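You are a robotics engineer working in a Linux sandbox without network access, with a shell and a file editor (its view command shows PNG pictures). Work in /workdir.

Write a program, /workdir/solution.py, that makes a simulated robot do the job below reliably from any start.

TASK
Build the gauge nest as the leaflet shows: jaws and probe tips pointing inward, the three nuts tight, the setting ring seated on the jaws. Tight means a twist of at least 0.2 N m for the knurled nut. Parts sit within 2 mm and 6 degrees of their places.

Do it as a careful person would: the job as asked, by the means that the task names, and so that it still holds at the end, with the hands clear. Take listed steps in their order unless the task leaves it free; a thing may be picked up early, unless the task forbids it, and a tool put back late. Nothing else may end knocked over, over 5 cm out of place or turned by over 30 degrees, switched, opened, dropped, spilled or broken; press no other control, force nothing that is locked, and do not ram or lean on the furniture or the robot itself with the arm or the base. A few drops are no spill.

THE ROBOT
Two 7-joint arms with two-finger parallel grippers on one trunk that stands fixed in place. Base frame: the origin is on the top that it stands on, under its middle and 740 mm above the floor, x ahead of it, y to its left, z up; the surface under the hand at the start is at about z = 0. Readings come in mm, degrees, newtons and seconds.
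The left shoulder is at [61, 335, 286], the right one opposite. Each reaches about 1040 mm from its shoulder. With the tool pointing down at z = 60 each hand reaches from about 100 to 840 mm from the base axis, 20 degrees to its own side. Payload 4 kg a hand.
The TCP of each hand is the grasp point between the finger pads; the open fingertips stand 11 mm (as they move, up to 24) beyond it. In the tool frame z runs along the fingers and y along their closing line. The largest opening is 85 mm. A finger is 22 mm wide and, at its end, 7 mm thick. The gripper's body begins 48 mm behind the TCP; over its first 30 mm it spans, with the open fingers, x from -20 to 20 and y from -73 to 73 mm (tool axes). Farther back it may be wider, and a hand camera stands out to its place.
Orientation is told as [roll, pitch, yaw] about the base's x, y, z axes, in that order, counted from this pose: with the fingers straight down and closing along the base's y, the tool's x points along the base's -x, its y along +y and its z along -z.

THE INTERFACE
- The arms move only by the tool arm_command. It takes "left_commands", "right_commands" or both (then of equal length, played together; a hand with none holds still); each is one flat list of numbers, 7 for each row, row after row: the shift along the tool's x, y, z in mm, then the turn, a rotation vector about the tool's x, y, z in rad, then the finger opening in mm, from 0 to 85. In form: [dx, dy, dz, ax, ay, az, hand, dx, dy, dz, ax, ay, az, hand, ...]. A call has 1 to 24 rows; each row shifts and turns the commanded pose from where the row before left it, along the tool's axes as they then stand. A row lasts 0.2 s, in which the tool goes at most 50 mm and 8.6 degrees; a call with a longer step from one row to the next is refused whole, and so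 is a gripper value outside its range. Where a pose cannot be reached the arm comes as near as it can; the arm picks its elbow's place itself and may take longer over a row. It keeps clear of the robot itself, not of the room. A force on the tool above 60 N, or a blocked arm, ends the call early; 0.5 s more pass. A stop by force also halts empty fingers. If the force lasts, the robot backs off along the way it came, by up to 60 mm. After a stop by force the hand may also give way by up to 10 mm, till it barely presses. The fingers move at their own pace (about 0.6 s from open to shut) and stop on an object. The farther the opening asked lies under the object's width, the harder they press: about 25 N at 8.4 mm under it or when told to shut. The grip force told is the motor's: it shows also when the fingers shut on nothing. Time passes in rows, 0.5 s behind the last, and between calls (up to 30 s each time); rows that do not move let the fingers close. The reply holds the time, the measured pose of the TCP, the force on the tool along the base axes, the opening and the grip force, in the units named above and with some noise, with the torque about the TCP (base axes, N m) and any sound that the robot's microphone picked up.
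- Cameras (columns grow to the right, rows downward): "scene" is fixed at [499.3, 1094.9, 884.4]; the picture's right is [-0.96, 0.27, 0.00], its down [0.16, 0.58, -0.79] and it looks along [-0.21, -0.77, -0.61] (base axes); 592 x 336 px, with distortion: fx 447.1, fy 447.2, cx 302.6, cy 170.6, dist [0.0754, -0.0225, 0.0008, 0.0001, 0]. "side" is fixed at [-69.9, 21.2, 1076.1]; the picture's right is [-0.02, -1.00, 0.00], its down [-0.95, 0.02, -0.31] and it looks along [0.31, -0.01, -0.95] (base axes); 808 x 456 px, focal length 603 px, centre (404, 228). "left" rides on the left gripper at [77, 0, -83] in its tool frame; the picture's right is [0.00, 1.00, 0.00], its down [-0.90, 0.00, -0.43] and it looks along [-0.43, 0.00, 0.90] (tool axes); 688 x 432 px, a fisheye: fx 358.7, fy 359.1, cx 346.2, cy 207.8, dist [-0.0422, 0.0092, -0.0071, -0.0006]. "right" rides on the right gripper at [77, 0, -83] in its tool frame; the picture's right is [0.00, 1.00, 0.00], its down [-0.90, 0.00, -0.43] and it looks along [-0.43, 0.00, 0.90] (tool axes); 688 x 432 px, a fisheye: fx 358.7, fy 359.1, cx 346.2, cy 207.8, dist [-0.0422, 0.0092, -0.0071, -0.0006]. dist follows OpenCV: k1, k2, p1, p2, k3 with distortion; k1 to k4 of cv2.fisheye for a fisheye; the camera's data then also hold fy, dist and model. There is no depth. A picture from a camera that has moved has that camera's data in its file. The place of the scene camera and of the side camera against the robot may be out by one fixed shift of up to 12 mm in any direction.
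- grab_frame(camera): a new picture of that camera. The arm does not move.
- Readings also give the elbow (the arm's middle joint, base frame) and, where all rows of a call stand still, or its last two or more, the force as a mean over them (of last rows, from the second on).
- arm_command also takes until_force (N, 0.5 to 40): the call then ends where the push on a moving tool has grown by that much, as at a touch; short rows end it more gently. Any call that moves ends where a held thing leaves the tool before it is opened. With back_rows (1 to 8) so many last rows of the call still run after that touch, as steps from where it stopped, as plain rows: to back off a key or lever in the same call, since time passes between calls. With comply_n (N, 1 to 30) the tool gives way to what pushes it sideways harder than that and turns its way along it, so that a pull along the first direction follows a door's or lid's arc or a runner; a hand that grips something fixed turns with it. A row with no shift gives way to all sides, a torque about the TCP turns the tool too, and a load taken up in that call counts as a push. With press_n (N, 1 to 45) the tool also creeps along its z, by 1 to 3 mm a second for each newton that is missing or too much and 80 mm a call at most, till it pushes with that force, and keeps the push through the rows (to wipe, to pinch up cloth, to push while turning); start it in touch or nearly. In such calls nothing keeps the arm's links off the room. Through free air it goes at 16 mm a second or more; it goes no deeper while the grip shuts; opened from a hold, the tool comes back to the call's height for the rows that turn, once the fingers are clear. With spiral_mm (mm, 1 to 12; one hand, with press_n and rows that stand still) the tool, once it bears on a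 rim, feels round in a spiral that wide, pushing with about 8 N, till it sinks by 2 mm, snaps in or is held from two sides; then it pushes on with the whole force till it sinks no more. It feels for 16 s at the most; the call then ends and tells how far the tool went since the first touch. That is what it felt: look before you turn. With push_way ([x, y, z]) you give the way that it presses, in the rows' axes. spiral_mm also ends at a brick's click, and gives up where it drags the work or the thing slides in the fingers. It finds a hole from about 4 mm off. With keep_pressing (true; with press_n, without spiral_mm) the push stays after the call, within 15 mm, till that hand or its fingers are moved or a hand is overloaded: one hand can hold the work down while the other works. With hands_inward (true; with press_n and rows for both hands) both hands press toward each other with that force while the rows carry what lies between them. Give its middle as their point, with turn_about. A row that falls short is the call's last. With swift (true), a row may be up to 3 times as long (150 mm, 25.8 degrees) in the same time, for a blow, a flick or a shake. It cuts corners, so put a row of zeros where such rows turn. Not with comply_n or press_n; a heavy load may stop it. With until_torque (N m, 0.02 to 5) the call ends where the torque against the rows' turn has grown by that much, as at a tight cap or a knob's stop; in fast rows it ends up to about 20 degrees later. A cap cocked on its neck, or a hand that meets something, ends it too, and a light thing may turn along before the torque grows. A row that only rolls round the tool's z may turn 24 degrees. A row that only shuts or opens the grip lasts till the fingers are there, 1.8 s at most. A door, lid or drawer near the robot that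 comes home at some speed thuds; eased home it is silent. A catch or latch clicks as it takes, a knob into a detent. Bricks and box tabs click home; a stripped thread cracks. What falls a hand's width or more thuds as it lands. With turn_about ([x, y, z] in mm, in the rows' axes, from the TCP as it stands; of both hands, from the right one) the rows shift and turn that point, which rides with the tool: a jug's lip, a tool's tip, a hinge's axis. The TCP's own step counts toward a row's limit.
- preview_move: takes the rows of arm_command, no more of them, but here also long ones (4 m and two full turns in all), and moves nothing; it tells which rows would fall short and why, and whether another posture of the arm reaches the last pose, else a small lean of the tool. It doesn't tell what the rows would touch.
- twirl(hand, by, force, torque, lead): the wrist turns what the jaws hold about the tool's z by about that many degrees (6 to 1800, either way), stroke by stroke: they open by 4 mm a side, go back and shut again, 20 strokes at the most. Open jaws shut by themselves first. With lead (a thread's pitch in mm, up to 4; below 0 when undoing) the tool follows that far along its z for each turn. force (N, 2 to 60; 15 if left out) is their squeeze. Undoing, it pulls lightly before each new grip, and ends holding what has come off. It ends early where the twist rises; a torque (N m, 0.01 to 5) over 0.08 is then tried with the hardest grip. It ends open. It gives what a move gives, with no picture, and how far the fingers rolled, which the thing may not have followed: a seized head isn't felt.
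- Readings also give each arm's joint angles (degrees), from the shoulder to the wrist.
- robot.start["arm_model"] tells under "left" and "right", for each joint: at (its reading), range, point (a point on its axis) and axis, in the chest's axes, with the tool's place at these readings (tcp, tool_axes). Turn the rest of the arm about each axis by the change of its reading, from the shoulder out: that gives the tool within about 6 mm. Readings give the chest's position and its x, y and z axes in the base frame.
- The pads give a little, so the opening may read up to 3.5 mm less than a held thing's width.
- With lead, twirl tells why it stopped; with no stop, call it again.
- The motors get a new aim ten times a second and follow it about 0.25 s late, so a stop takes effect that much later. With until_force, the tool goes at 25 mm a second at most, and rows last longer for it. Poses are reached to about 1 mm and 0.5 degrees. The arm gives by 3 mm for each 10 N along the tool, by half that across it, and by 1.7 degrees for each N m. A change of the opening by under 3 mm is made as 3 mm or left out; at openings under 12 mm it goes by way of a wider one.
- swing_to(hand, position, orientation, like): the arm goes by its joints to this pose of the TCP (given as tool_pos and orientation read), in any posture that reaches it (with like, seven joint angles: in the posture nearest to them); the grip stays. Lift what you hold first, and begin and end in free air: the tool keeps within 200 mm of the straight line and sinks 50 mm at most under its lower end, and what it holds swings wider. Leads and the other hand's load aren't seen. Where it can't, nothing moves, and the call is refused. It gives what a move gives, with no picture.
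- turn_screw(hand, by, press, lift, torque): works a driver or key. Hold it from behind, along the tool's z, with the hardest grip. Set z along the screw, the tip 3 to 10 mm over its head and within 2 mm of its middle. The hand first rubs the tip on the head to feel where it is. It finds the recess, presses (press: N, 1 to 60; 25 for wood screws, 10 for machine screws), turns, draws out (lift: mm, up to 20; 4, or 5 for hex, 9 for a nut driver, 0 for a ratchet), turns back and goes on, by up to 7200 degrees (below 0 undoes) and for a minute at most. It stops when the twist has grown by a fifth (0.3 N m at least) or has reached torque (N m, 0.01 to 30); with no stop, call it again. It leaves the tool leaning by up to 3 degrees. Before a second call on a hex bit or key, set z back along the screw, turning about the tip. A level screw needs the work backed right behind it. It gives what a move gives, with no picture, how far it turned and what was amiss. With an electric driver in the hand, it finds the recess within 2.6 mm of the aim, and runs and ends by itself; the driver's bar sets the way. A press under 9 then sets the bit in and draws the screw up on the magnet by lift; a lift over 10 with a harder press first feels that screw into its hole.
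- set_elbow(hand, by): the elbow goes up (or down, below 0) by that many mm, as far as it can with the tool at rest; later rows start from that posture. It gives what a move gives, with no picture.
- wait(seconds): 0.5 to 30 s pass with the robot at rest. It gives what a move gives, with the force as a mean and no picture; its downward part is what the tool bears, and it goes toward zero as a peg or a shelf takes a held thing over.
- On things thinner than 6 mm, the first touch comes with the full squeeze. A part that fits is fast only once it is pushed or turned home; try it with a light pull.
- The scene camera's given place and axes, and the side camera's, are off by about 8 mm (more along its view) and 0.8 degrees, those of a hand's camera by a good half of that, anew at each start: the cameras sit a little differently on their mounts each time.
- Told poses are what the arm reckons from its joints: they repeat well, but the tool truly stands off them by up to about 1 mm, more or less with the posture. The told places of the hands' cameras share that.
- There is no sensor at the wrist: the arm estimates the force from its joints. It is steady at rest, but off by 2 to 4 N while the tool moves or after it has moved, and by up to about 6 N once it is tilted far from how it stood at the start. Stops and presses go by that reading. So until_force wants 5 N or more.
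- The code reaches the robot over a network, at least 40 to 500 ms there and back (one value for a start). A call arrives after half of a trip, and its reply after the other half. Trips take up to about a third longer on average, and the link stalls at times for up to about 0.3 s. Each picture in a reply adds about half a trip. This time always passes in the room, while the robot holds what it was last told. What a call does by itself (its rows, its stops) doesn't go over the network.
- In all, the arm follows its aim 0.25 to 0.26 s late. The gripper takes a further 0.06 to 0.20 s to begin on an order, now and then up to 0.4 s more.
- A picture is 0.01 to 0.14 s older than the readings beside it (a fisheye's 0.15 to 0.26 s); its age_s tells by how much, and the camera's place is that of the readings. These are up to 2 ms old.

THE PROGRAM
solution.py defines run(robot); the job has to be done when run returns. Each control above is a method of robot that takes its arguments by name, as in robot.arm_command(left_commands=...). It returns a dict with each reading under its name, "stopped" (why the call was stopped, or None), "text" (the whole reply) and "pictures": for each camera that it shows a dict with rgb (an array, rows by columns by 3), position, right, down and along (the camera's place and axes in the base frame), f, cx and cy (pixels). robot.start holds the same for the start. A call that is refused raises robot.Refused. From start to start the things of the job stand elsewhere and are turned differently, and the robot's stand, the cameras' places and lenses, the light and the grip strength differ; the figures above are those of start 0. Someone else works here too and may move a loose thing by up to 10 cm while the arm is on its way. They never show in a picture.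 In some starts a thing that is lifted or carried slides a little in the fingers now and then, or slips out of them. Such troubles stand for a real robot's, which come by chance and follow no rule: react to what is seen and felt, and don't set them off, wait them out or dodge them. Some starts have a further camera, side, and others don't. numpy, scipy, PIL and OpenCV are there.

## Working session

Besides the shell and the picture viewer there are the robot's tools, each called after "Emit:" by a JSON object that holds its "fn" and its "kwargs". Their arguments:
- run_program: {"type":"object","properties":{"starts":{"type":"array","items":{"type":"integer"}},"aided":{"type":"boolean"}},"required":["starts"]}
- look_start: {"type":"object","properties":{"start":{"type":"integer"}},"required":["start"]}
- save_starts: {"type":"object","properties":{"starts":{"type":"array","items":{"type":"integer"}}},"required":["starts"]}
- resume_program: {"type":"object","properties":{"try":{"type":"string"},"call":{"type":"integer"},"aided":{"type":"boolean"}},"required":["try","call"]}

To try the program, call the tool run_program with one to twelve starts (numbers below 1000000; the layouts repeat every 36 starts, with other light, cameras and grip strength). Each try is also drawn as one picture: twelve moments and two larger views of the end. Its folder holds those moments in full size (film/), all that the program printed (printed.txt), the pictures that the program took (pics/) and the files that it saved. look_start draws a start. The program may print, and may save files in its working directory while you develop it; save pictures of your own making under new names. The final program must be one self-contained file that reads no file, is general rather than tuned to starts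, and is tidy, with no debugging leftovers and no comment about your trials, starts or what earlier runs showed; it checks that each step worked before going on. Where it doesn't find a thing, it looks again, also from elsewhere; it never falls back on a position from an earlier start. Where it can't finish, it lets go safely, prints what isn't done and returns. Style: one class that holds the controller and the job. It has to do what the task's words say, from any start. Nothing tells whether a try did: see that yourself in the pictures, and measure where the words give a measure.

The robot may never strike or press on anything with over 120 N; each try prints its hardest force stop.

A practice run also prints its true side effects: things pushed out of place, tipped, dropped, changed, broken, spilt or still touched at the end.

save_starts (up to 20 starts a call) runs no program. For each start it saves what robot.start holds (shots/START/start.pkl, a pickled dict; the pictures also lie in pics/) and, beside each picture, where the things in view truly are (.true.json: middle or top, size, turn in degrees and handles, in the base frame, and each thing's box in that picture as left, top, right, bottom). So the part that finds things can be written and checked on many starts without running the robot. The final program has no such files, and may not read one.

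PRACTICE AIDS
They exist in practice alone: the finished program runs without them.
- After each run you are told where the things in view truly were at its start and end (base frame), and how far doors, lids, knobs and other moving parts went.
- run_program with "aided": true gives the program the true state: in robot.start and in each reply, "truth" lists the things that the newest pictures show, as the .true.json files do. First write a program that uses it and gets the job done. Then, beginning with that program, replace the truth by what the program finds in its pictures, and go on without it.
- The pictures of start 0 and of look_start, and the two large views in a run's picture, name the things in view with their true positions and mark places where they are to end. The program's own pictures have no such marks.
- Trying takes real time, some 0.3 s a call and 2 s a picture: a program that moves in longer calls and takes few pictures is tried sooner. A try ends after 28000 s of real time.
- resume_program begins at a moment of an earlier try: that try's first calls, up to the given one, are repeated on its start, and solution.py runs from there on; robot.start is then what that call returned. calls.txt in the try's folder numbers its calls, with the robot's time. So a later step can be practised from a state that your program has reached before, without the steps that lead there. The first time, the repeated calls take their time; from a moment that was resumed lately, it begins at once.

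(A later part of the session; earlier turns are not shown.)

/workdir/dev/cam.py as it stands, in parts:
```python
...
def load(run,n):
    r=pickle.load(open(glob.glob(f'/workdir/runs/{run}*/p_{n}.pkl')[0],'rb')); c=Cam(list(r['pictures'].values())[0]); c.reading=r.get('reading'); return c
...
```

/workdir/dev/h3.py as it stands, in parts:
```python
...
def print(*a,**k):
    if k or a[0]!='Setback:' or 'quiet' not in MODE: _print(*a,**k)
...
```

Emit:
{"fn": "run_program", "kwargs": {"starts": [124,125,126,127,128,129,130,131,132,133,134,135]}}

```text
start 124: the simulator could not run this start; take another

start 125: the program ran to its end; ended at 1572 s after 732 calls; force stops 0; side effects: none; picture: runs/044_start125/film.png
truly, at the start (base frame, mm): stepped jaw middle [317.0, 425.0, 12.0], turned 7.0 degrees; probe cradle middle [467.0, -142.0, 18.0], turned -108.0 degrees; gauge probe middle [520.0, -192.0, 7.0], turned -4.0 degrees; stepped jaw middle [311.0, 369.0, 12.0], turned 19.0 degrees; probe cradle middle [219.0, -275.0, 18.0], turned 177.0 degrees; gauge probe middle [351.0, 49.0, 7.0], turned 69.0 degrees; stepped jaw middle [468.0, 347.0, 12.0], turned 77.0 degrees; probe cradle middle [381.0, -330.0, 18.0], turned -151.0 degrees; gauge probe middle [419.0, -31.0, 7.0], turned 85.0 degrees; setting ring middle [203.0, -50.0, 13.0], turned 86.0 degrees; knurled nut middle [325.0, -104.0, 7.0], turned -36.0 degrees; knurled nut middle [120.0, -201.0, 7.0], turned -100.0 degrees; knurled nut middle [455.0, -332.0, 7.0], turned 117.0 degrees; rubber boot middle [393.0, 528.0, 35.0], turned 180.0 degrees; leaflet middle [614.0, 123.0, 133.0], turned -88.0 degrees; steel ball middle [297.0, 517.0, 16.0], turned 180.0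 degrees
truly, at the end (base frame, mm): stepped jaw middle [312.0, 166.0, 24.0], turned -120.0 degrees; probe cradle middle [260.0, 212.0, 30.0], turned 0.0 degrees; gauge probe middle [378.0, 281.0, 39.0], turned 59.0 degrees; stepped jaw middle [391.0, 212.0, 24.0], turned 0.0 degrees; probe cradle middle [377.0, 279.0, 30.0], turned 59.0 degrees; gauge probe middle [378.0, 144.0, 39.0], turned -60.0 degrees; stepped jaw middle [312.0, 257.0, 24.0], turned 121.0 degrees; probe cradle middle [377.0, 145.0, 30.0], turned 120.0 degrees; gauge probe middle [259.0, 212.0, 39.0], turned -180.0 degrees; setting ring middle [337.0, 211.0, 39.0], turned 84.0 degrees; knurled nut middle [306.0, 156.0, 33.0], turned -77.0 degrees; knurled nut middle [306.0, 267.0, 33.0], turned -69.0 degrees; knurled nut middle [402.0, 212.0, 33.0], turned -125.0 degrees; probe rest middle [293.0, -182.0, 11.0], turned -90.0 degrees; steel ball middle [229.0, 553.0, 16.0], turned 180.0 degrees; steel ball middle [263.0, 553.0, 16.0], turned 180.0 degrees
Setback: no way to grasp a nut
Setback: a probe slipped out of the fingers
Setback: a ring slipped out of the fingers
The gauge nest is built.

start 126: the program ran to its end; ended at 3443 s after 1977 calls; force stops 0; side effects: none; picture: runs/044_start126/film.png
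truly, at the start (base frame, mm): stepped jaw middle [215.0, -386.0, 12.0], turned 54.0 degrees; probe cradle middle [358.0, -616.0, 18.0], turned 28.0 degrees; gauge probe middle [95.0, -532.0, 7.0], turned -20.0 degrees; stepped jaw middle [281.0, -311.0, 12.0], turned 44.0 degrees; probe cradle middle [521.0, -895.0, 18.0], turned -94.0 degrees; gauge probe middle [296.0, -970.0, 7.0], turned 59.0 degrees; stepped jaw middle [355.0, -269.0, 12.0], turned -116.0 degrees; probe cradle middle [202.0, -585.0, 18.0], turned 143.0 degrees; gauge probe middle [140.0, -815.0, 7.0], turned 140.0 degrees; setting ring middle [271.0, -753.0, 13.0], turned -178.0 degrees; knurled nut middle [75.0, -659.0, 7.0], turned 6.0 degrees; knurled nut middle [461.0, -690.0, 7.0], turned -15.0 degrees; knurled nut middle [404.0, -842.0, 7.0], turned 109.0 degrees; leaflet middle [587.0, 0.0, 133.0], turned -90.0 degrees; cage ring middle [403.0, 37.0, 6.0], turned 180.0 degrees; rubber boot middle [393.0, -172.0, 35.0], turned 180.0 degrees
truly, at the end (base frame, mm): stepped jaw middle [311.0, -443.0, 24.0], turned 120.0 degrees; probe cradle middle [377.0, -556.0, 30.0], turned 121.0 degrees; gauge probe middle [377.0, -557.0, 39.0], turned -59.0 degrees; stepped jaw middle [312.0, -534.0, 24.0], turned -120.0 degrees; probe cradle middle [260.0, -488.0, 30.0], turned 0.0 degrees; gauge probe middle [377.0, -419.0, 39.0], turned 60.0 degrees; stepped jaw middle [390.0, -488.0, 24.0], turned 0.0 degrees; probe cradle middle [377.0, -421.0, 30.0], turned -120.0 degrees; gauge probe middle [258.0, -488.0, 39.0], turned 180.0 degrees; setting ring middle [338.0, -488.0, 39.0], turned -148.0 degrees; knurled nut middle [306.0, -433.0, 33.0], turned 35.0 degrees; knurled nut middle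 [402.0, -488.0, 33.0], turned 118.0 degrees; knurled nut middle [306.0, -544.0, 33.0], turned 61.0 degrees; roller middle [128.0, 611.0, 16.0], turned -90.0 degrees; brake roller middle [128.0, 644.0, 16.0], turned -90.0 degrees; roller middle [128.0, 578.0, 16.0], turned -90.0 degrees
Setback: a jaw is no longer where it was seen
The gauge nest is built.

start 127: the simulator could not run this start; take another

start 128: the program ran to its end; ended at 1486 s after 683 calls; force stops 0; side effects: none; picture: runs/044_start128/film.png
truly, at the start (base frame, mm): stepped jaw middle [455.0, -1.0, 12.0], turned -88.0 degrees; probe cradle middle [76.0, -535.0, 18.0], turned -71.0 degrees; gauge probe middle [427.0, -497.0, 7.0], turned 3.0 degrees; stepped jaw middle [365.0, 23.0, 12.0], turned 149.0 degrees; probe cradle middle [397.0, -328.0, 18.0], turned -152.0 degrees; gauge probe middle [500.0, -672.0, 7.0], turned 1.0 degrees; stepped jaw middle [206.0, 27.0, 12.0], turned -124.0 degrees; probe cradle middle [70.0, -645.0, 18.0], turned -120.0 degrees; gauge probe middle [412.0, -587.0, 7.0], turned 50.0 degrees; setting ring middle [291.0, -487.0, 13.0], turned -21.0 degrees; knurled nut middle [323.0, -672.0, 7.0], turned 13.0 degrees; knurled nut middle [210.0, -768.0, 7.0], turned -42.0 degrees; knurled nut middle [463.0, -341.0, 7.0], turned 70.0 degrees; leaflet middle [617.0, -274.0, 133.0], turned -90.0 degrees; rubber boot middle [393.0, 128.0, 35.0], turned 180.0 degrees; probe rest middle [293.0, -582.0, 11.0], turned -90.0 degrees
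truly, at the end (base frame, mm): stepped jaw middle [312.0, -233.0, 24.0], turned -120.0 degrees; probe cradle middle [260.0, -188.0, 30.0], turned -180.0 degrees; gauge probe middle [378.0, -257.0, 39.0], turned -60.0 degrees; stepped jaw middle [311.0, -143.0, 24.0], turned 120.0 degrees; probe cradle middle [377.0, -120.0, 30.0], turned -121.0 degrees; gauge probe middle [259.0, -188.0, 39.0], turned -180.0 degrees; stepped jaw middle [390.0, -188.0, 24.0], turned 0.0 degrees; probe cradle middle [377.0, -255.0, 30.0], turned 120.0 degrees; gauge probe middle [378.0, -119.0, 39.0], turned 59.0 degrees; setting ring middle [338.0, -188.0, 39.0], turned 54.0 degrees; knurled nut middle [306.0, -244.0, 33.0], turned -4.0 degrees; knurled nut middle [402.0, -188.0, 33.0], turned -102.0 degrees; knurled nut middle [306.0, -133.0, 33.0], turned 9.0 degrees; outer race middle [263.0, 510.0, 13.0], turned -78.0 degrees; ball cage middle [368.0, 510.0, 9.0], turned -98.0 degrees; probe rest middle [293.0, -582.0, 11.0], turned -90.0 degrees
Setback: the fingers did not close on a nut
Setback: a nut is no longer where it was seen
The gauge nest is built.

start 129: the simulator could not run this start; take another

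start 130: the program ran to its end; ended at 1692 s after 707 calls; force stops 0; side effects: none; picture: runs/044_start130/film.png
truly, at the start (base frame, mm): stepped jaw middle [362.0, 363.0, 12.0], turned -111.0 degrees; probe cradle middle [232.0, -111.0, 18.0], turned 27.0 degrees; gauge probe middle [369.0, -263.0, 7.0], turned 108.0 degrees; stepped jaw middle [266.0, 346.0, 12.0], turned -29.0 degrees; probe cradle middle [467.0, 0.0, 18.0], turned -171.0 degrees; gauge probe middle [457.0, -84.0, 7.0], turned -149.0 degrees; stepped jaw middle [479.0, 366.0, 12.0], turned -2.0 degrees; probe cradle middle [408.0, 59.0, 18.0], turned 147.0 degrees; gauge probe middle [267.0, 110.0, 7.0], turned -65.0 degrees; setting ring middle [232.0, -361.0, 13.0], turned -101.0 degrees; knurled nut middle [219.0, 14.0, 7.0], turned 0.0 degrees; knurled nut middle [380.0, -51.0, 7.0], turned 171.0 degrees; knurled nut middle [231.0, -281.0, 7.0], turned 171.0 degrees; rubber boot middle [393.0, 528.0, 35.0], turned -180.0 degrees; leaflet middle [587.0, 700.0, 133.0], turned -90.0 degrees; steel ball middle [297.0, 517.0, 16.0], turned -180.0 degrees
truly, at the end (base frame, mm): stepped jaw middle [390.0, 212.0, 24.0], turned 0.0 degrees; probe cradle middle [377.0, 145.0, 30.0], turned 120.0 degrees; gauge probe middle [259.0, 212.0, 39.0], turned -180.0 degrees; stepped jaw middle [312.0, 167.0, 24.0], turned -120.0 degrees; probe cradle middle [260.0, 212.0, 30.0], turned 0.0 degrees; gauge probe middle [378.0, 144.0, 39.0], turned -59.0 degrees; stepped jaw middle [311.0, 258.0, 24.0], turned 120.0 degrees; probe cradle middle [377.0, 280.0, 30.0], turned -121.0 degrees; gauge probe middle [378.0, 281.0, 39.0], turned 59.0 degrees; setting ring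 middle [338.0, 213.0, 39.0], turned 4.0 degrees; knurled nut middle [306.0, 157.0, 33.0], turned -46.0 degrees; knurled nut middle [402.0, 212.0, 33.0], turned 112.0 degrees; knurled nut middle [306.0, 267.0, 33.0], turned 157.0 degrees; probe rest middle [293.0, -182.0, 11.0], turned -90.0 degrees; outer race middle [263.0, 910.0, 13.0], turned -78.0 degrees; steel ball middle [229.0, 553.0, 16.0], turned 180.0 degrees
Setback: a ring is no longer where it was seen
The gauge nest is built.

start 131: the program ran to its end; ended at 2884 s after 1958 calls; force stops 0; side effects: none; picture: runs/044_start131/film.png
truly, at the start (base frame, mm): stepped jaw middle [222.0, 319.0, 12.0], turned 88.0 degrees; probe cradle middle [123.0, -39.0, 18.0], turned 178.0 degrees; gauge probe middle [130.0, -149.0, 7.0], turned 65.0 degrees; stepped jaw middle [464.0, 61.0, 12.0], turned 165.0 degrees; probe cradle middle [380.0, 63.0, 18.0], turned 49.0 degrees; gauge probe middle [152.0, 89.0, 7.0], turned -86.0 degrees; stepped jaw middle [453.0, 321.0, 12.0], turned -89.0 degrees; probe cradle middle [179.0, -273.0, 18.0], turned -38.0 degrees; gauge probe middle [451.0, -324.0, 7.0], turned -88.0 degrees; setting ring middle [543.0, -228.0, 13.0], turned 48.0 degrees; knurled nut middle [422.0, -325.0, 7.0], turned 25.0 degrees; knurled nut middle [326.0, -21.0, 7.0], turned -1.0 degrees; knurled nut middle [484.0, -133.0, 7.0], turned 111.0 degrees; leaflet middle [623.0, 140.0, 133.0], turned -88.0 degrees; probe rest middle [293.0, -182.0, 11.0], turned -90.0 degrees; rubber boot middle [393.0, 528.0, 35.0], turned 180.0 degrees
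truly, at the end (base frame, mm): stepped jaw middle [391.0, 212.0, 24.0], turned 0.0 degrees; probe cradle middle [377.0, 144.0, 30.0], turned 120.0 degrees; gauge probe middle [378.0, 280.0, 39.0], turned 60.0 degrees; stepped jaw middle [312.0, 257.0, 24.0], turned 120.0 degrees; probe cradle middle [377.0, 279.0, 30.0], turned 60.0 degrees; gauge probe middle [378.0, 143.0, 39.0], turned -60.0 degrees; stepped jaw middle [312.0, 166.0, 23.0], turned -120.0 degrees; probe cradle middle [260.0, 212.0, 30.0], turned 0.0 degrees; gauge probe middle [259.0, 212.0, 39.0], turned -180.0 degrees; setting ring middle [338.0, 212.0, 39.0], turned 123.0 degrees; knurled nut middle [306.0, 267.0, 33.0], turned -65.0 degrees; knurled nut middle [306.0, 156.0, 33.0], turned -24.0 degrees; knurled nut middle [402.0, 212.0, 33.0], turned -124.0 degrees; probe rest middle [293.0, -182.0, 11.0], turned -90.0 degrees; outer race middle [263.0, 910.0, 13.0], turned -78.0 degrees; steel ball middle [229.0, 553.0, 16.0], turned 180.0 degrees
The gauge nest is built.

start 132: the program ran to its end; ended at 3133 s after 2165 calls; force stops 0; side effects: none; picture: runs/044_start132/film.png
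truly, at the start (base frame, mm): stepped jaw middle [40.0, 193.0, 12.0], turned -100.0 degrees; probe cradle middle [371.0, -404.0, 18.0], turned -164.0 degrees; gauge probe middle [89.0, -122.0, 7.0], turned -45.0 degrees; stepped jaw middle [156.0, 5.0, 12.0], turned -107.0 degrees; probe cradle middle [268.0, -131.0, 18.0], turned -68.0 degrees; gauge probe middle [155.0, -185.0, 7.0], turned 9.0 degrees; stepped jaw middle [242.0, 273.0, 12.0], turned 131.0 degrees; probe cradle middle [164.0, -90.0, 18.0], turned 92.0 degrees; gauge probe middle [272.0, -404.0, 7.0], turned 57.0 degrees; setting ring middle [348.0, -281.0, 13.0], turned 23.0 degrees; knurled nut middle [26.0, -190.0, 7.0], turned -94.0 degrees; knurled nut middle [92.0, -456.0, 7.0], turned -157.0 degrees; knurled nut middle [176.0, -360.0, 7.0], turned -105.0 degrees; leaflet middle [502.0, 27.0, 133.0], turned -94.0 degrees; probe rest middle [193.0, -282.0, 11.0], turned -90.0 degrees; rubber boot middle [293.0, 428.0, 35.0], turned -180.0 degrees
truly, at the end (base frame, mm): stepped jaw middle [212.0, 67.0, 24.0], turned -120.0 degrees; probe cradle middle [160.0, 112.0, 30.0], turned 0.0 degrees; gauge probe middle [277.0, 44.0, 39.0], turned -60.0 degrees; stepped jaw middle [290.0, 112.0, 24.0], turned 0.0 degrees; probe cradle middle [277.0, 45.0, 30.0], turned -60.0 degrees; gauge probe middle [277.0, 180.0, 39.0], turned 60.0 degrees; stepped jaw middle [212.0, 158.0, 24.0], turned 120.0 degrees; probe cradle middle [277.0, 179.0, 30.0], turned -120.0 degrees; gauge probe middle [158.0, 112.0, 39.0], turned -180.0 degrees; setting ring middle [238.0, 111.0, 39.0], turned 98.0 degrees; knurled nut middle [302.0, 112.0, 33.0], turned -62.0 degrees; knurled nut middle [206.0, 57.0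, 33.0], turned 95.0 degrees; knurled nut middle [206.0, 167.0, 33.0], turned 74.0 degrees; rubber boot middle [293.0, 428.0, 35.0], turned -180.0 degrees; leaflet middle [487.0, 600.0, 133.0], turned -90.0 degrees; steel ball middle [197.0, 453.0, 16.0], turned 180.0 degrees
Setback: no way to grasp a nut
The gauge nest is built.

start 133: the program ran to its end; ended at 148 s after 63 calls; force stops 0; side effects: none; picture: runs/044_start133/film.png
truly, at the start (base frame, mm): stepped jaw middle [296.0, -377.0, 12.0], turned 153.0 degrees; probe cradle middle [157.0, -1091.0, 18.0], turned 74.0 degrees; gauge probe middle [306.0, -1105.0, 7.0], turned -130.0 degrees; stepped jaw middle [554.0, -406.0, 12.0], turned 154.0 degrees; probe cradle middle [157.0, -793.0, 18.0], turned 21.0 degrees; gauge probe middle [236.0, -803.0, 7.0], turned 37.0 degrees; stepped jaw middle [221.0, -696.0, 12.0], turned 66.0 degrees; probe cradle middle [392.0, -814.0, 18.0], turned -169.0 degrees; gauge probe middle [439.0, -1006.0, 7.0], turned -18.0 degrees; setting ring middle [65.0, -653.0, 13.0], turned 43.0 degrees; knurled nut middle [427.0, -884.0, 7.0], turned 0.0 degrees; knurled nut middle [329.0, -789.0, 7.0], turned -26.0 degrees; knurled nut middle [311.0, -708.0, 7.0], turned 160.0 degrees; leaflet middle [537.0, -50.0, 133.0], turned -90.0 degrees; cage ring middle [353.0, -13.0, 6.0], turned 180.0 degrees; inner race middle [350.0, 75.0, 17.0], turned -70.0 degrees
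truly, at the end (base frame, mm): stepped jaw middle [262.0, -583.0, 24.0], turned -120.0 degrees; probe cradle middle [157.0, -1091.0, 18.0], turned 74.0 degrees; gauge probe middle [306.0, -1105.0, 7.0], turned -130.0 degrees; stepped jaw middle [554.0, -406.0, 12.0], turned 154.0 degrees; probe cradle middle [157.0, -793.0, 18.0], turned 21.0 degrees; gauge probe middle [236.0, -803.0, 7.0], turned 37.0 degrees; stepped jaw middle [340.0, -538.0, 24.0], turned 0.0 degrees; probe cradle middle [392.0, -814.0, 18.0], turned -169.0 degrees; gauge probe middle [439.0, -1006.0, 7.0], turned -18.0 degrees; setting ring middle [65.0, -653.0, 13.0], turned 43.0 degrees; knurled nut middle [427.0, -884.0, 7.0], turned 0.0 degrees; knurled nut middle [329.0, -789.0, 7.0], turned -26.0 degrees; knurled nut middle [311.0, -708.0, 7.0], turned 160.0 degrees; thumb nut middle [203.0, 495.0, 7.0], turned 180.0 degrees; thumb nut middle [203.0, 565.0, 7.0], turned 180.0 degrees; probe rest middle [243.0, -932.0, 11.0], turned -90.0 degrees
Setback: the left camera does not make out the plate
Setback: the left camera does not make out the plate
Setback: the left camera does not make out the plate
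Setback: the left camera does not make out the plate
Setback: the left camera does not make out the plate
Setback: the left camera does not make out the plate
Setback: the left camera does not make out the plate
Setback: the left camera does not make out the plate
Setback: the left camera does not make out the plate
Setback: the left camera does not make out the plate
Setback: the left camera does not make out the plate
Setback: the left camera does not make out the plate
Setback: the left camera does not make out the plate
Setback: the left camera does not make out the plate
Setback: the left camera does not make out the plate
Setback: the left camera does not make out the plate
Setback: the left camera does not make out the plate
Setback: the left camera does not make out the plate
Setback: the left camera does not make out the plate
Setback: the left camera does not make out the plate
Setback: the left camera does not make out the plate
Setback: the left camera does not make out the plate
Setback: the left camera does not make out the plate
Setback: the left camera does not make out the plate
Setback: the left camera does not make out the plate
Setback: the left camera does not make out the plate
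Setback: the left camera does not make out the plate
Setback: the left camera does not make out the plate
Setback: the left camera does not make out the plate
Setback: the left camera does not make out the plate
Setback: the left camera does not make out the plate
Setback: the left camera does not make out the plate
Setback: the left camera does not make out the plate
Setback: the left camera does not make out the plate
Setback: the left camera does not make out the plate
Setback: the left camera does not make out the plate
Setback: the left camera does not make out the plate
Setback: the left camera does not make out the plate
Setback: the left camera does not make out the plate
Setback: the left camera does not make out the plate
Not done: 1 x fit a jaw; 3 x fit a nut; 3 x fit a cradle; 3 x fit a probe; 1 x fit a ring; 3 x tighten a nut

start 134: the program ran to its end; ended at 1351 s after 652 calls; force stops 0; side effects: none; picture: runs/044_start134/film.png
truly, at the start (base frame, mm): stepped jaw middle [357.0, 371.0, 12.0], turned -169.0 degrees; probe cradle middle [292.0, 76.0, 18.0], turned -6.0 degrees; gauge probe middle [474.0, -218.0, 7.0], turned -64.0 degrees; stepped jaw middle [458.0, 419.0, 12.0], turned -146.0 degrees; probe cradle middle [396.0, -132.0, 18.0], turned 114.0 degrees; gauge probe middle [333.0, -313.0, 7.0], turned 172.0 degrees; stepped jaw middle [465.0, 107.0, 12.0], turned -113.0 degrees; probe cradle middle [373.0, 60.0, 18.0], turned 71.0 degrees; gauge probe middle [469.0, -108.0, 7.0], turned 127.0 degrees; setting ring middle [213.0, -18.0, 13.0], turned 160.0 degrees; knurled nut middle [554.0, -218.0, 7.0], turned -45.0 degrees; knurled nut middle [425.0, -295.0, 7.0], turned 161.0 degrees; knurled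 nut middle [450.0, -2.0, 7.0], turned 162.0 degrees; rubber boot middle [393.0, 528.0, 35.0], turned 180.0 degrees; leaflet middle [623.0, 100.0, 133.0], turned -92.0 degrees; steel ball middle [297.0, 517.0, 16.0], turned 180.0 degrees
truly, at the end (base frame, mm): stepped jaw middle [312.0, 257.0, 24.0], turned 120.0 degrees; probe cradle middle [260.0, 212.0, 30.0], turned 1.0 degrees; gauge probe middle [378.0, 281.0, 39.0], turned 60.0 degrees; stepped jaw middle [391.0, 212.0, 24.0], turned 0.0 degrees; probe cradle middle [377.0, 280.0, 30.0], turned 60.0 degrees; gauge probe middle [258.0, 212.0, 39.0], turned -179.0 degrees; stepped jaw middle [312.0, 167.0, 24.0], turned -120.0 degrees; probe cradle middle [377.0, 145.0, 30.0], turned 120.0 degrees; gauge probe middle [377.0, 143.0, 39.0], turned -60.0 degrees; setting ring middle [339.0, 212.0, 39.0], turned 159.0 degrees; knurled nut middle [402.0, 212.0, 33.0], turned 60.0 degrees; knurled nut middle [306.0, 267.0, 33.0], turned -40.0 degrees; knurled nut middle [306.0, 156.0, 33.0], turned 102.0 degrees; probe rest middle [293.0, -182.0, 11.0], turned -90.0 degrees; outer race middle [263.0, 910.0, 13.0], turned -78.0 degrees; steel ball middle [229.0, 553.0, 16.0], turned 180.0 degrees
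The gauge nest is built.

start 135: the program ran to its end; ended at 1716 s after 767 calls; force stops 0; side effects: none; picture: runs/044_start135/film.png
truly, at the start (base frame, mm): stepped jaw middle [162.0, -234.0, 12.0], turned -136.0 degrees; probe cradle middle [457.0, -391.0, 18.0], turned 82.0 degrees; gauge probe middle [270.0, -839.0, 7.0], turned -138.0 degrees; stepped jaw middle [473.0, -323.0, 12.0], turned 157.0 degrees; probe cradle middle [192.0, -607.0, 18.0], turned -17.0 degrees; gauge probe middle [276.0, -457.0, 7.0], turned -96.0 degrees; stepped jaw middle [353.0, -163.0, 12.0], turned -17.0 degrees; probe cradle middle [109.0, -825.0, 18.0], turned 103.0 degrees; gauge probe middle [485.0, -679.0, 7.0], turned 157.0 degrees; setting ring middle [168.0, -428.0, 13.0], turned -60.0 degrees; knurled nut middle [489.0, -534.0, 7.0], turned 21.0 degrees; knurled nut middle [386.0, -541.0, 7.0], turned 132.0 degrees; knurled nut middle [342.0, -748.0, 7.0], turned -139.0 degrees; rubber boot middle [393.0, 28.0, 35.0], turned 180.0 degrees; steel ball middle [297.0, 17.0, 16.0], turned 180.0 degrees; steel ball middle [297.0, 53.0, 16.0], turned 180.0 degrees
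truly, at the end (base frame, mm): stepped jaw middle [390.0, -288.0, 24.0], turned 0.0 degrees; probe cradle middle [260.0, -288.0, 30.0], turned -180.0 degrees; gauge probe middle [378.0, -357.0, 39.0], turned -60.0 degrees; stepped jaw middle [312.0, -243.0, 24.0], turned 120.0 degrees; probe cradle middle [377.0, -356.0, 30.0], turned 120.0 degrees; gauge probe middle [378.0, -219.0, 39.0], turned 61.0 degrees; stepped jaw middle [312.0, -334.0, 24.0], turned -120.0 degrees; probe cradle middle [377.0, -221.0, 30.0], turned 61.0 degrees; gauge probe middle [258.0, -289.0, 39.0], turned -180.0 degrees; setting ring middle [338.0, -289.0, 39.0], turned -105.0 degrees; knurled nut middle [306.0, -344.0, 33.0], turned -44.0 degrees; knurled nut middle [306.0, -233.0, 33.0], turned -172.0 degrees; knurled nut middle [402.0, -288.0, 33.0], turned 113.0 degrees; probe rest middle [293.0, -682.0, 11.0], turned -90.0 degrees
The gauge nest is built.
```

```bash
cd /workdir; ls runs | grep 044; ls -la runs/044_start124 runs/044_start127 runs/044_start129 2>&1 | head -30; tail -12 runs/044_start133/calls.txt; ls runs/044_start133/pics | grep png | tr '\n' ' '; sed -n '/def pick_plan/,/def free_places/p' solution.py; sed -n '/def is_handy/,/def drag(/p' solution.py; free -m; df -h /workdir | tail -1
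```

```text
044_start124
044_start125
044_start126
044_start127
044_start128
044_start129
044_start130
044_start131
044_start132
044_start133
044_start134
044_start135
runs/044_start124:
total 128
drwxr-xr-x   4 agent agent   4096 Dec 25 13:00 .
drwxr-xr-x 132 agent agent   4096 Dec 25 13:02 ..
drwxr-xr-x   2 agent agent   4096 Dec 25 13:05 .link
drwxr-xr-x   2 agent agent   4096 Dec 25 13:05 pics
-rw-r--r--   1 agent agent     42 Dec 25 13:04 printed.txt
-rw-r--r--   1 agent agent 106616 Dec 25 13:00 solution.py

runs/044_start127:
total 128
drwxr-xr-x   4 agent agent   4096 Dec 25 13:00 .
drwxr-xr-x 132 agent agent   4096 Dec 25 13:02 ..
drwxr-xr-x   2 agent agent   4096 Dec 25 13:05 .link
drwxr-xr-x   2 agent agent   4096 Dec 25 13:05 pics
-rw-r--r--   1 agent agent     46 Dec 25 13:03 printed.txt
-rw-r--r--   1 agent agent 106616 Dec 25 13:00 solution.py

runs/044_start129:
total 128
drwxr-xr-x   4 agent agent   4096 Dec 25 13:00 .
drwxr-xr-x 132 agent agent   4096 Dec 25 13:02 ..
drwxr-xr-x   2 agent agent   4096 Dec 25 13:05 .link
drwxr-xr-x   2 agent agent   4096 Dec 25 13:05 pics
-rw-r--r--   1 agent agent     42 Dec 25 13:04 printed.txt
-rw-r--r--   1 agent agent 106616 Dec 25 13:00 solution.py
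52 112.8 s swing_to
53 113.8 s arm_command
54 114.8 s arm_command
55 115.0 s grab_frame
56 116.3 s arm_command
57 118.9 s arm_command
58 120.3 s arm_command
59 121.9 s arm_command
60 122.9 s arm_command
61 123.1 s grab_frame
62 128.0 s swing_to
63 148.2 s arm_command
000_left.png 000_right.png 000_scene.png 000_side.png 009_right.png 013_right.png 016_right.png 020_right.png 024_right.png 028_right.png 032_right.png 037_right.png 047_right.png 054_right.png 059_right.png 069_right.png 076_right.png     def pick_plan(self, hand, part, grasp):
        goal = grasp.pose @ grasp.hold
        found = self.posture(hand, hover_over(goal), goal)
        if found is None:
            return None
        neighbours = [solid for other in self.parts if other is not part and 12 < distance(other.pose, part.pose) < 80
                      for solid in moved_solids(other.pose, SHAPES[other.kind].solids)]
        eye = (hover_over(goal) @ self.mount[hand])[:3, 3]
        unseen = hidden(corners_of(part.kind, part.pose), eye, neighbours).mean()
        return Record(hand=hand, part=part, grasp=grasp, joints=found.joints,
                      cost=found.cost + grasp.cost + 200 * unseen + 150 * self.repeats(part, goal))

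    def seat_plan(self, hand, kind, hold, seats):
        """The handiest way for a hand to bring a part in this hold to one of the seats, or None."""
        plans = []
        for seat, yaw in itertools.product(seats, FITS[kind].turns):
            place = seats_of(kind)[seat] @ turn(Z, yaw)
            goal = self.plate @ place @ hold
            strokes = [goal @ turn(Z, 0.65 * way * STROKE) for way in (-1, 1) if kind == 'nut']
            if found := self.posture(hand, shift(z=HOVER) @ goal, goal, *strokes):
                plans.append(Record(hand=hand, seat=seat, place=place, joints=found.joints, cost=found.cost))
        return cheapest(plans)

    def fitting_plan(self, parts):
        """The handiest way to pick up one of the parts and fit it in the same grasp, or None."""
        choices = [(part, fitting_grasps(part.kind, part.pose, self.relief_without(part))) for part in parts]
        plans, seatings = [], {}
        for hand in (self.hand, OTHER[self.hand]):
            for part, grasp in ((part, grasp) for part, grasps in choices for grasp in grasps):
                if (hand, grasp.rank) not in seatings:
                    seatings[hand, grasp.rank] = self.seat_plan(hand, part.kind, grasp.hold, self.free_seats(part.kind))
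                if seatings[hand, grasp.rank] and (plan := self.pick_plan(hand, part, grasp)):
                    plan.seating = seatings[hand, grasp.rank]
                    plan.cost += plan.seating.cost + 60 * (hand != self.hand)
                    plans.append(plan)
            if plans and cheapest(plans).cost < 120:
                break
        return cheapest(plans)

    def moving_plan(self, parts):
        """The handiest way to pick up one of the parts and set it down where it is better placed, or None."""
        plans = []
        for part in parts:
            grasps = moving_grasps(part.kind, part.pose, self.relief_without(part))
            for hand in HANDS:
                alike = collections.defaultdict(list)
                for grasp in grasps:
                    found = alike[grasp.rank, turns_from_upright(grasp.rest)]
                    if len(found) < 5 and sum(map(bool, alike.values())) < 8:
                        found += filter(None, [self.pick_plan(hand, part, grasp)])
                plans += map(cheapest, filter(None, alike.values()))
        best, least = None, np.inf
        for plan in sorted(plans, key=lambda plan: plan.cost)[:16]:
            cost = plan.cost + 40 * (plan.hand != self.hand)
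            if cost < least and (place := self.staging(plan.hand, plan.part, plan.grasp)):
                turning = turns_from_upright(plan.grasp.rest) < turns_from_upright(plan.part.pose)
                cost += 0 if place.handy else 150 if turning else np.inf
                best, least = (plan, cost) if cost < least else (best, least)
        return best

    def free_places(self, hand, part, grasp):
    def is_handy(self, part, was):
        """Whether a part, once moved from where it was, could be fitted, or else be turned toward upright."""
        kind, turns, relief, tried = part.kind, turns_from_upright(part.pose), self.relief_without(was), set()
        grasps = moving_grasps(kind, part.pose, relief) if turns else fitting_grasps(kind, part.pose, relief)
        for grasp, hand in itertools.product(grasps, HANDS):
            if turns_from_upright(grasp.rest) < max(turns, 1) and (hand, grasp.rank) not in tried:
                if self.pick_plan(hand, part, grasp):
                    tried.add((hand, grasp.rank))
                    if (any(self.free_places(hand, was, grasp)) if turns
                            else self.seat_plan(hand, kind, grasp.hold, self.free_seats(kind))):
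                        return True
        return False

    def staging(self, hand, part, grasp):
        """A free place for a part in this grasp, if possible a handy one; or None."""
        first = None
        for place in itertools.islice(self.free_places(hand, part, grasp), 24):
            place.handy = self.is_handy(new_part(part.kind, place.pose), part)
            if (place.handy or first is None) and (not self.held or self.route(place.joints)):
                if place.handy:
                    return place
                first = place
        return first

    def drag_plan(self, part):
        """A way to press on top of a part that cannot be grasped and draw it into the open, or None."""
        relief, plans = self.relief_without(part), []
        ways = drag_ways(part.kind, part.pose, relief)
        for way, touch in itertools.product(ways, touches(part.kind, part.pose, relief)):
            end = shift(*way.line) @ touch.tool
            for hand in HANDS:
                if found := self.posture(hand, shift(z=HOVER) @ touch.tool, touch.tool, end, margin=5):
                    plans.append(Record(hand=hand, part=part, start=touch.tool, end=end, joints=found.joints,
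                                        cost=found.cost + way.cost + touch.cost + 150 * self.repeats(part, touch.tool)))
        return cheapest(plans)

    # ---- handling parts

    def drag(self, plan):
               total        used        free      shared  buff/cache   available
Mem:            3984         374        3545          13         308        3610
Swap:              0           0           0
/dev/vda        252G  8.9G   73G  11% /
```

View /workdir/runs/044_start133/film.png

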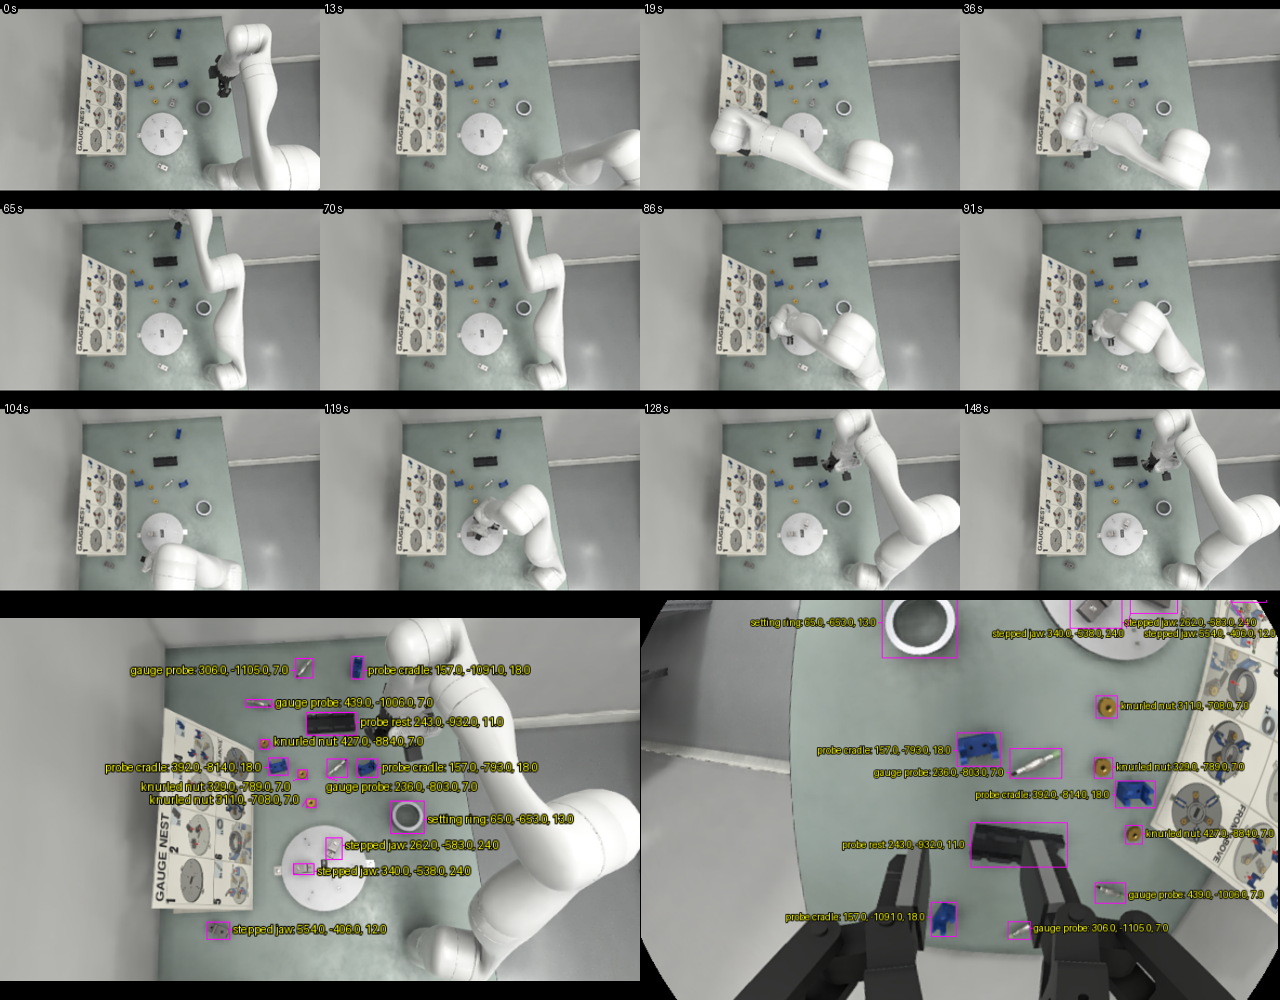

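```bash
cd /workdir && for s in 124 127 129; do cat runs/044_start$s/printed.txt; ls -la runs/044_start$s/.link | tail -3; ls runs/044_start$s/pics | tail -1; done; dmesg 2>/dev/null | tail -5; sed -n '/def clearance/,/# ---- looking/p' solution.py; python3 - <<'EOF'
import json
D=json.load(open('dev/layouts.json'))
print(sorted((tuple(round(x) for x in D[k]['plate']),int(k)) for k in D))
EOF
cat dev/plan.py | head -90
```

```text
Setback: a jaw slipped out of the fingers
-rw-r--r-- 1 agent agent  374 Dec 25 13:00 call9
-rw-r--r-- 1 agent agent    6 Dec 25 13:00 pid
-rw-r--r-- 1 agent agent    0 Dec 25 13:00 up
095_left.png
Setback: a jaw is no longer where it was seen
-rw-r--r-- 1 agent agent   66 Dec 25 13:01 call9
-rw-r--r-- 1 agent agent    6 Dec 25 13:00 pid
-rw-r--r-- 1 agent agent    0 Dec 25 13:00 up
063_right.png
Setback: a jaw slipped out of the fingers
-rw-r--r-- 1 agent agent  104 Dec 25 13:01 call9
-rw-r--r-- 1 agent agent    6 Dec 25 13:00 pid
-rw-r--r-- 1 agent agent    0 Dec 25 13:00 up
085_left.png
    def clearance(self, hand, joints, fingers=True):
        """For rows of joint angles: how far the arm stays from the room, the other arm, itself and refused postures."""
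        arm, other = self.arms[hand], OTHER[hand]
        load = FITS[self.held.kind].radius if fingers and self.held else 0
        centres, radii, count = body_balls(arm, joints, self.opening[hand] if fingers else None, load)
        gaps = np.minimum(off_relief(self.relief, centres), off_trunk(centres))
        stance = self.joints(other) if hand == self.hand else self.parked[other]
        others, sizes, _ = body_balls(self.arms[other], stance, self.opening[other])
        gaps = np.minimum(gaps, (np.linalg.norm(centres[:, :, None] - others[0], axis=-1) - sizes).min(-1) - 8)
        for owner, near in ((other, slice(None)), (hand, slice(count + 5))):
            top = self.arms[owner].shoulder
            gaps[:, near] = np.minimum(gaps[:, near], off_segment(centres[:, near], top * [1, 1, 0], top) - 58)
        own = np.linalg.norm(centres[:, :count, None] - centres[:, None, -5:], axis=-1) - radii[-5:]
        gaps[:, :count] = np.minimum(gaps[:, :count], own.min(-1))
        barred = [np.abs(np.atleast_2d(joints) - refused).max(1) - 10 for refused in self.refused[hand]]
        return np.min([(gaps - radii).min(1), *(3 * gap for gap in barred)], axis=0)

    def posture(self, hand, goal, *onward, margin=12.0):
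        """The handiest clear posture for a tool pose, from which the tool can go on to further poses; or None."""
        arm = self.arms[hand]
        joints, swivels = postures(arm, goal)
        if not len(joints):
            return None
        gaps, room, later = self.clearance(hand, joints, not onward), joint_room(arm, joints), joints
        for pose in onward:
            later, reached = settle(arm, later, pose, 6)
            gaps = np.where(reached, np.minimum(gaps, self.clearance(hand, later, False)), 0)
            room = np.minimum(room, joint_room(arm, later))
        costs = (np.abs(swivels) + np.maximum(45 - gaps, 0) + np.maximum(25 - room, 0)
                 + 3 * np.maximum(joints[:, 0] - 95, 0) + 0.1 * np.abs(joints - self.joints(hand)).sum(1)
                 + np.where((gaps < margin) | (room < 3), np.inf, 0))
        best = costs.argmin()
        return Record(joints=joints[best], cost=costs[best]) if costs[best] < np.inf else None

    def sweep_is_clear(self, a, b, margin):
        joints = a + np.linspace(0, 1, 3 + int(np.abs(b - a).max() / 2.5))[:, None] * (b - a)
        path = tool_at(self.arms[self.hand], joints)[:, :3, 3]
        if off_segment(path, path[0], path[-1] + 1e-3).max() > 150 or path[:, 2].min() < path[[0, -1], 2].min() - 30:
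            return False
        gaps = self.clearance(self.hand, joints)
        return gaps.min() >= min(margin, gaps[0] - 2, gaps[-1] - 2)

    def route(self, goal, margin=22.0):
        """Postures that lead to the goal posture by clear swings, or None."""
        arm, start = self.arms[self.hand], self.joints(self.hand)
        if self.sweep_is_clear(start, goal, margin):
            return [goal]
        detours = itertools.product(np.linspace(0, 1, 5), (0, 40, 100, 200, 320), (0, 0.3, -0.3), (0, 0.14, -0.14))
        shares, lifts, pulls, sides = np.array(list(detours)).T
        seeds = start + shares[:, None] * (goal - start)
        tools = tool_at(arm, seeds)
        tools[:, 2, 3] = np.interp(shares, (0, 1), tools[[0, -1], 2, 3]) + lifts
        inward = (arm.shoulder - tools[:, :3, 3]) * [1, 1, 0]
        tools[:, :3, 3] += pulls[:, None] * inward + sides[:, None] * np.cross(Z, inward)
        vias, reached = settle(arm, seeds, tools, 8)
        vias = vias[reached & (joint_room(arm, vias) > 3)]
        nodes = np.vstack([start, vias[self.clearance(self.hand, vias) >= margin], goal])
        costs = 25 + np.linalg.norm((nodes[:, None] - nodes) * [1, 1, 1, 1, 0.5, 0.5, 0.2], axis=-1)
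        queue, done = [(0.0, 0.0, (0,))], set()
        while queue:
            _, cost, way = heapq.heappop(queue)
            here = way[-1]
            if here in done or (here and not self.sweep_is_clear(nodes[way[-2]], nodes[here], margin)):
                continue
            if here == len(nodes) - 1:
                return list(nodes[list(way[1:])])
            done.add(here)
            for there in set(range(len(nodes))) - done:
                spent = cost + costs[here, there]
                heapq.heappush(queue, (spent + costs[there, -1] * (there < len(nodes) - 1), spent, way + (there,)))
        return None

    # ---- looking
[((238, -188), 19), ((238, 112), 24), ((288, -538), 25), ((288, -238), 7), ((288, -238), 29), ((288, -238), 31), ((288, 162), 30), ((338, -488), 4), ((338, -488), 11), ((338, -488), 18), ((338, -488), 33), ((338, -288), 2), ((338, -288), 3), ((338, -288), 15), ((338, -288), 16), ((338, -288), 27), ((338, -288), 35), ((338, -188), 8), ((338, -188), 9), ((338, -188), 20), ((338, -188), 32), ((338, 62), 14), ((338, 112), 0), ((338, 112), 13), ((338, 112), 28), ((338, 162), 6), ((338, 212), 1), ((338, 212), 5), ((338, 212), 10), ((338, 212), 12), ((338, 212), 17), ((338, 212), 21), ((338, 212), 22), ((338, 212), 23), ((338, 212), 26), ((338, 212), 34)]
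exec(open('/workdir/dev/env.py').read())
import builtins
def log(*a): pass
class Fake(NestBuilder):
    def __init__(s,i,jitter=0):
        s.L=LAY[str(i)]; st=start(i); super().__init__(Record(start=st)); s.reading=dict(st); s.ev=[]; s.dq=0
        s.plate=shift(*s.L['plate']); s.calibrated=set(HANDS); s.parts=[new_part(p.kind,p.pose) for p in true_parts(i)]
        for p in s.parts:
            if off_plate(s.plate,p.pose[:3,3])<-5: p.pose=shift(z=12)@p.pose
        s.update_relief()
        for h in HANDS:
            s.hand=h; s.lift(max(330-s.aim[h][2,3],0))
        s.park('left'); s.hand='right'; s.parked['right']=s.parking('right')[0]
    def chart(s,v): pass
    def update_relief(s):
        s.fixtures=np.maximum(dev_heights(s.L),heights_of([(PLATE,s.plate)])); s.relief=s.relief_without(None)
    def put(s,q,T):
        h=s.hand; s.reading[h+'_joint angles']=list(q); s.reading[h+'_tool_pos']=list(T[:3,3]); s.reading[h+'_orientation']=list(Rotation.from_matrix((T@DOWN)[:3,:3]).as_euler('xyz',degrees=True)); s.aim[h]=T
    def swing(s,q,T=None):
        if T is None: T=tool_at(s.arms[s.hand],q)[0]
        s.dq+=np.abs(q-s.joints(s.hand)).max(); s.put(q,T)
    def move(s,goal,**o):
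        q,ok=settle(s.arms[s.hand],s.joints(s.hand)[None],goal,12)
        if not ok[0] or joint_room(s.arms[s.hand],q)[0]<0: s.ev.append('!short')
        s.put(q[0],goal)
    def grip(s,o): s.opening[s.hand]=min(o,85); s.reading[s.hand+'_grip_width']=o+SQUEEZE
    def look(s): return Record(screens=[],tool=np.eye(4),pose=s.aim[s.hand]@s.mount[s.hand])
    def inspect(s,*a): return None
    def refine(s,p,v): pass
    def measure_hold(s,v): pass
    def sight_plate(s,v): return s.plate
    def lower(s,g): s.move(g); return True
    def sits(s,p,v): return True
    def run_down(s,*a): pass
    def nip_up(s,*a): return True
    def pick(s,p):
        g=p.grasp; t=np.degrees(np.arccos(min(-(g.pose@g.hold)[2,2],1)))
        s.ev.append(p.part.kind[0].upper() if 0 else (p.hand[0].upper() if p.hand=='left' else '')+p.part.kind[0]+('' if hasattr(p,'seating') else '[mv t%d w%d c%d u%d]'%(t,g.width,p.cost,turns_from_upright(g.rest)))+('(%d)'%p.cost if hasattr(p,'seating') and p.cost>200 else ''))
        super().pick(p)
def why(f,kind):
    o=''
    for p in f.loose(kind):
        R=f.relief_without(p); G=moving_grasps(kind,p.pose,R); F=fitting_grasps(kind,p.pose,R)
        o+=f' yaw {heading(p.pose):.0f} fit {len(F)} mv {len(G)}'
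        for h in HANDS:
            ik=[postures(f.arms[h],g.pose@g.hold)[0] for g in G]
            best=max([f.clearance(h,q,False).max() for q in ik if len(q)],default=-99)
            o+=f' | {h[0]}: ik {sum(len(q)>0 for q in ik)} gap {best:.0f} pick {sum(bool(f.pick_plan(h,p,g)) for g in G)} seat {bool(f.seat_plan(h,kind,FITS[kind].holds[0].hold,f.free_seats(kind)))}'
    return o
if __name__=='__main__':
    for i in map(int,sys.argv[1:]):
        t=time.process_time(); f=Fake(i); out=[]
        try:
            bad=0
            while True:
                assert len(f.ev)<45
                try:
                    if not f.next_step(): break
                except Setback as e:
                    bad+=1; f.ev.append('<'+str(e)[:14]+'>')
                    if bad>2: raise
            f.stand_clear(); f.ev.append('OK')
        except (Setback,AssertionError) as e: f.ev.append(f'<{e}>'+str([p.pose[:2,3].round() for p in f.loose(str(e).split(' ')[-1])])); f.ev=f.ev[-1:]+[str(f.L['plate']),why(f,str(e).split(' ')[-1])]
        print(i,'%.0fs dq%d'%(time.process_time()-t,f.dq),' '.join(f.ev).replace('<The gauge nest is built.>','OK')[:420],flush=True)
```

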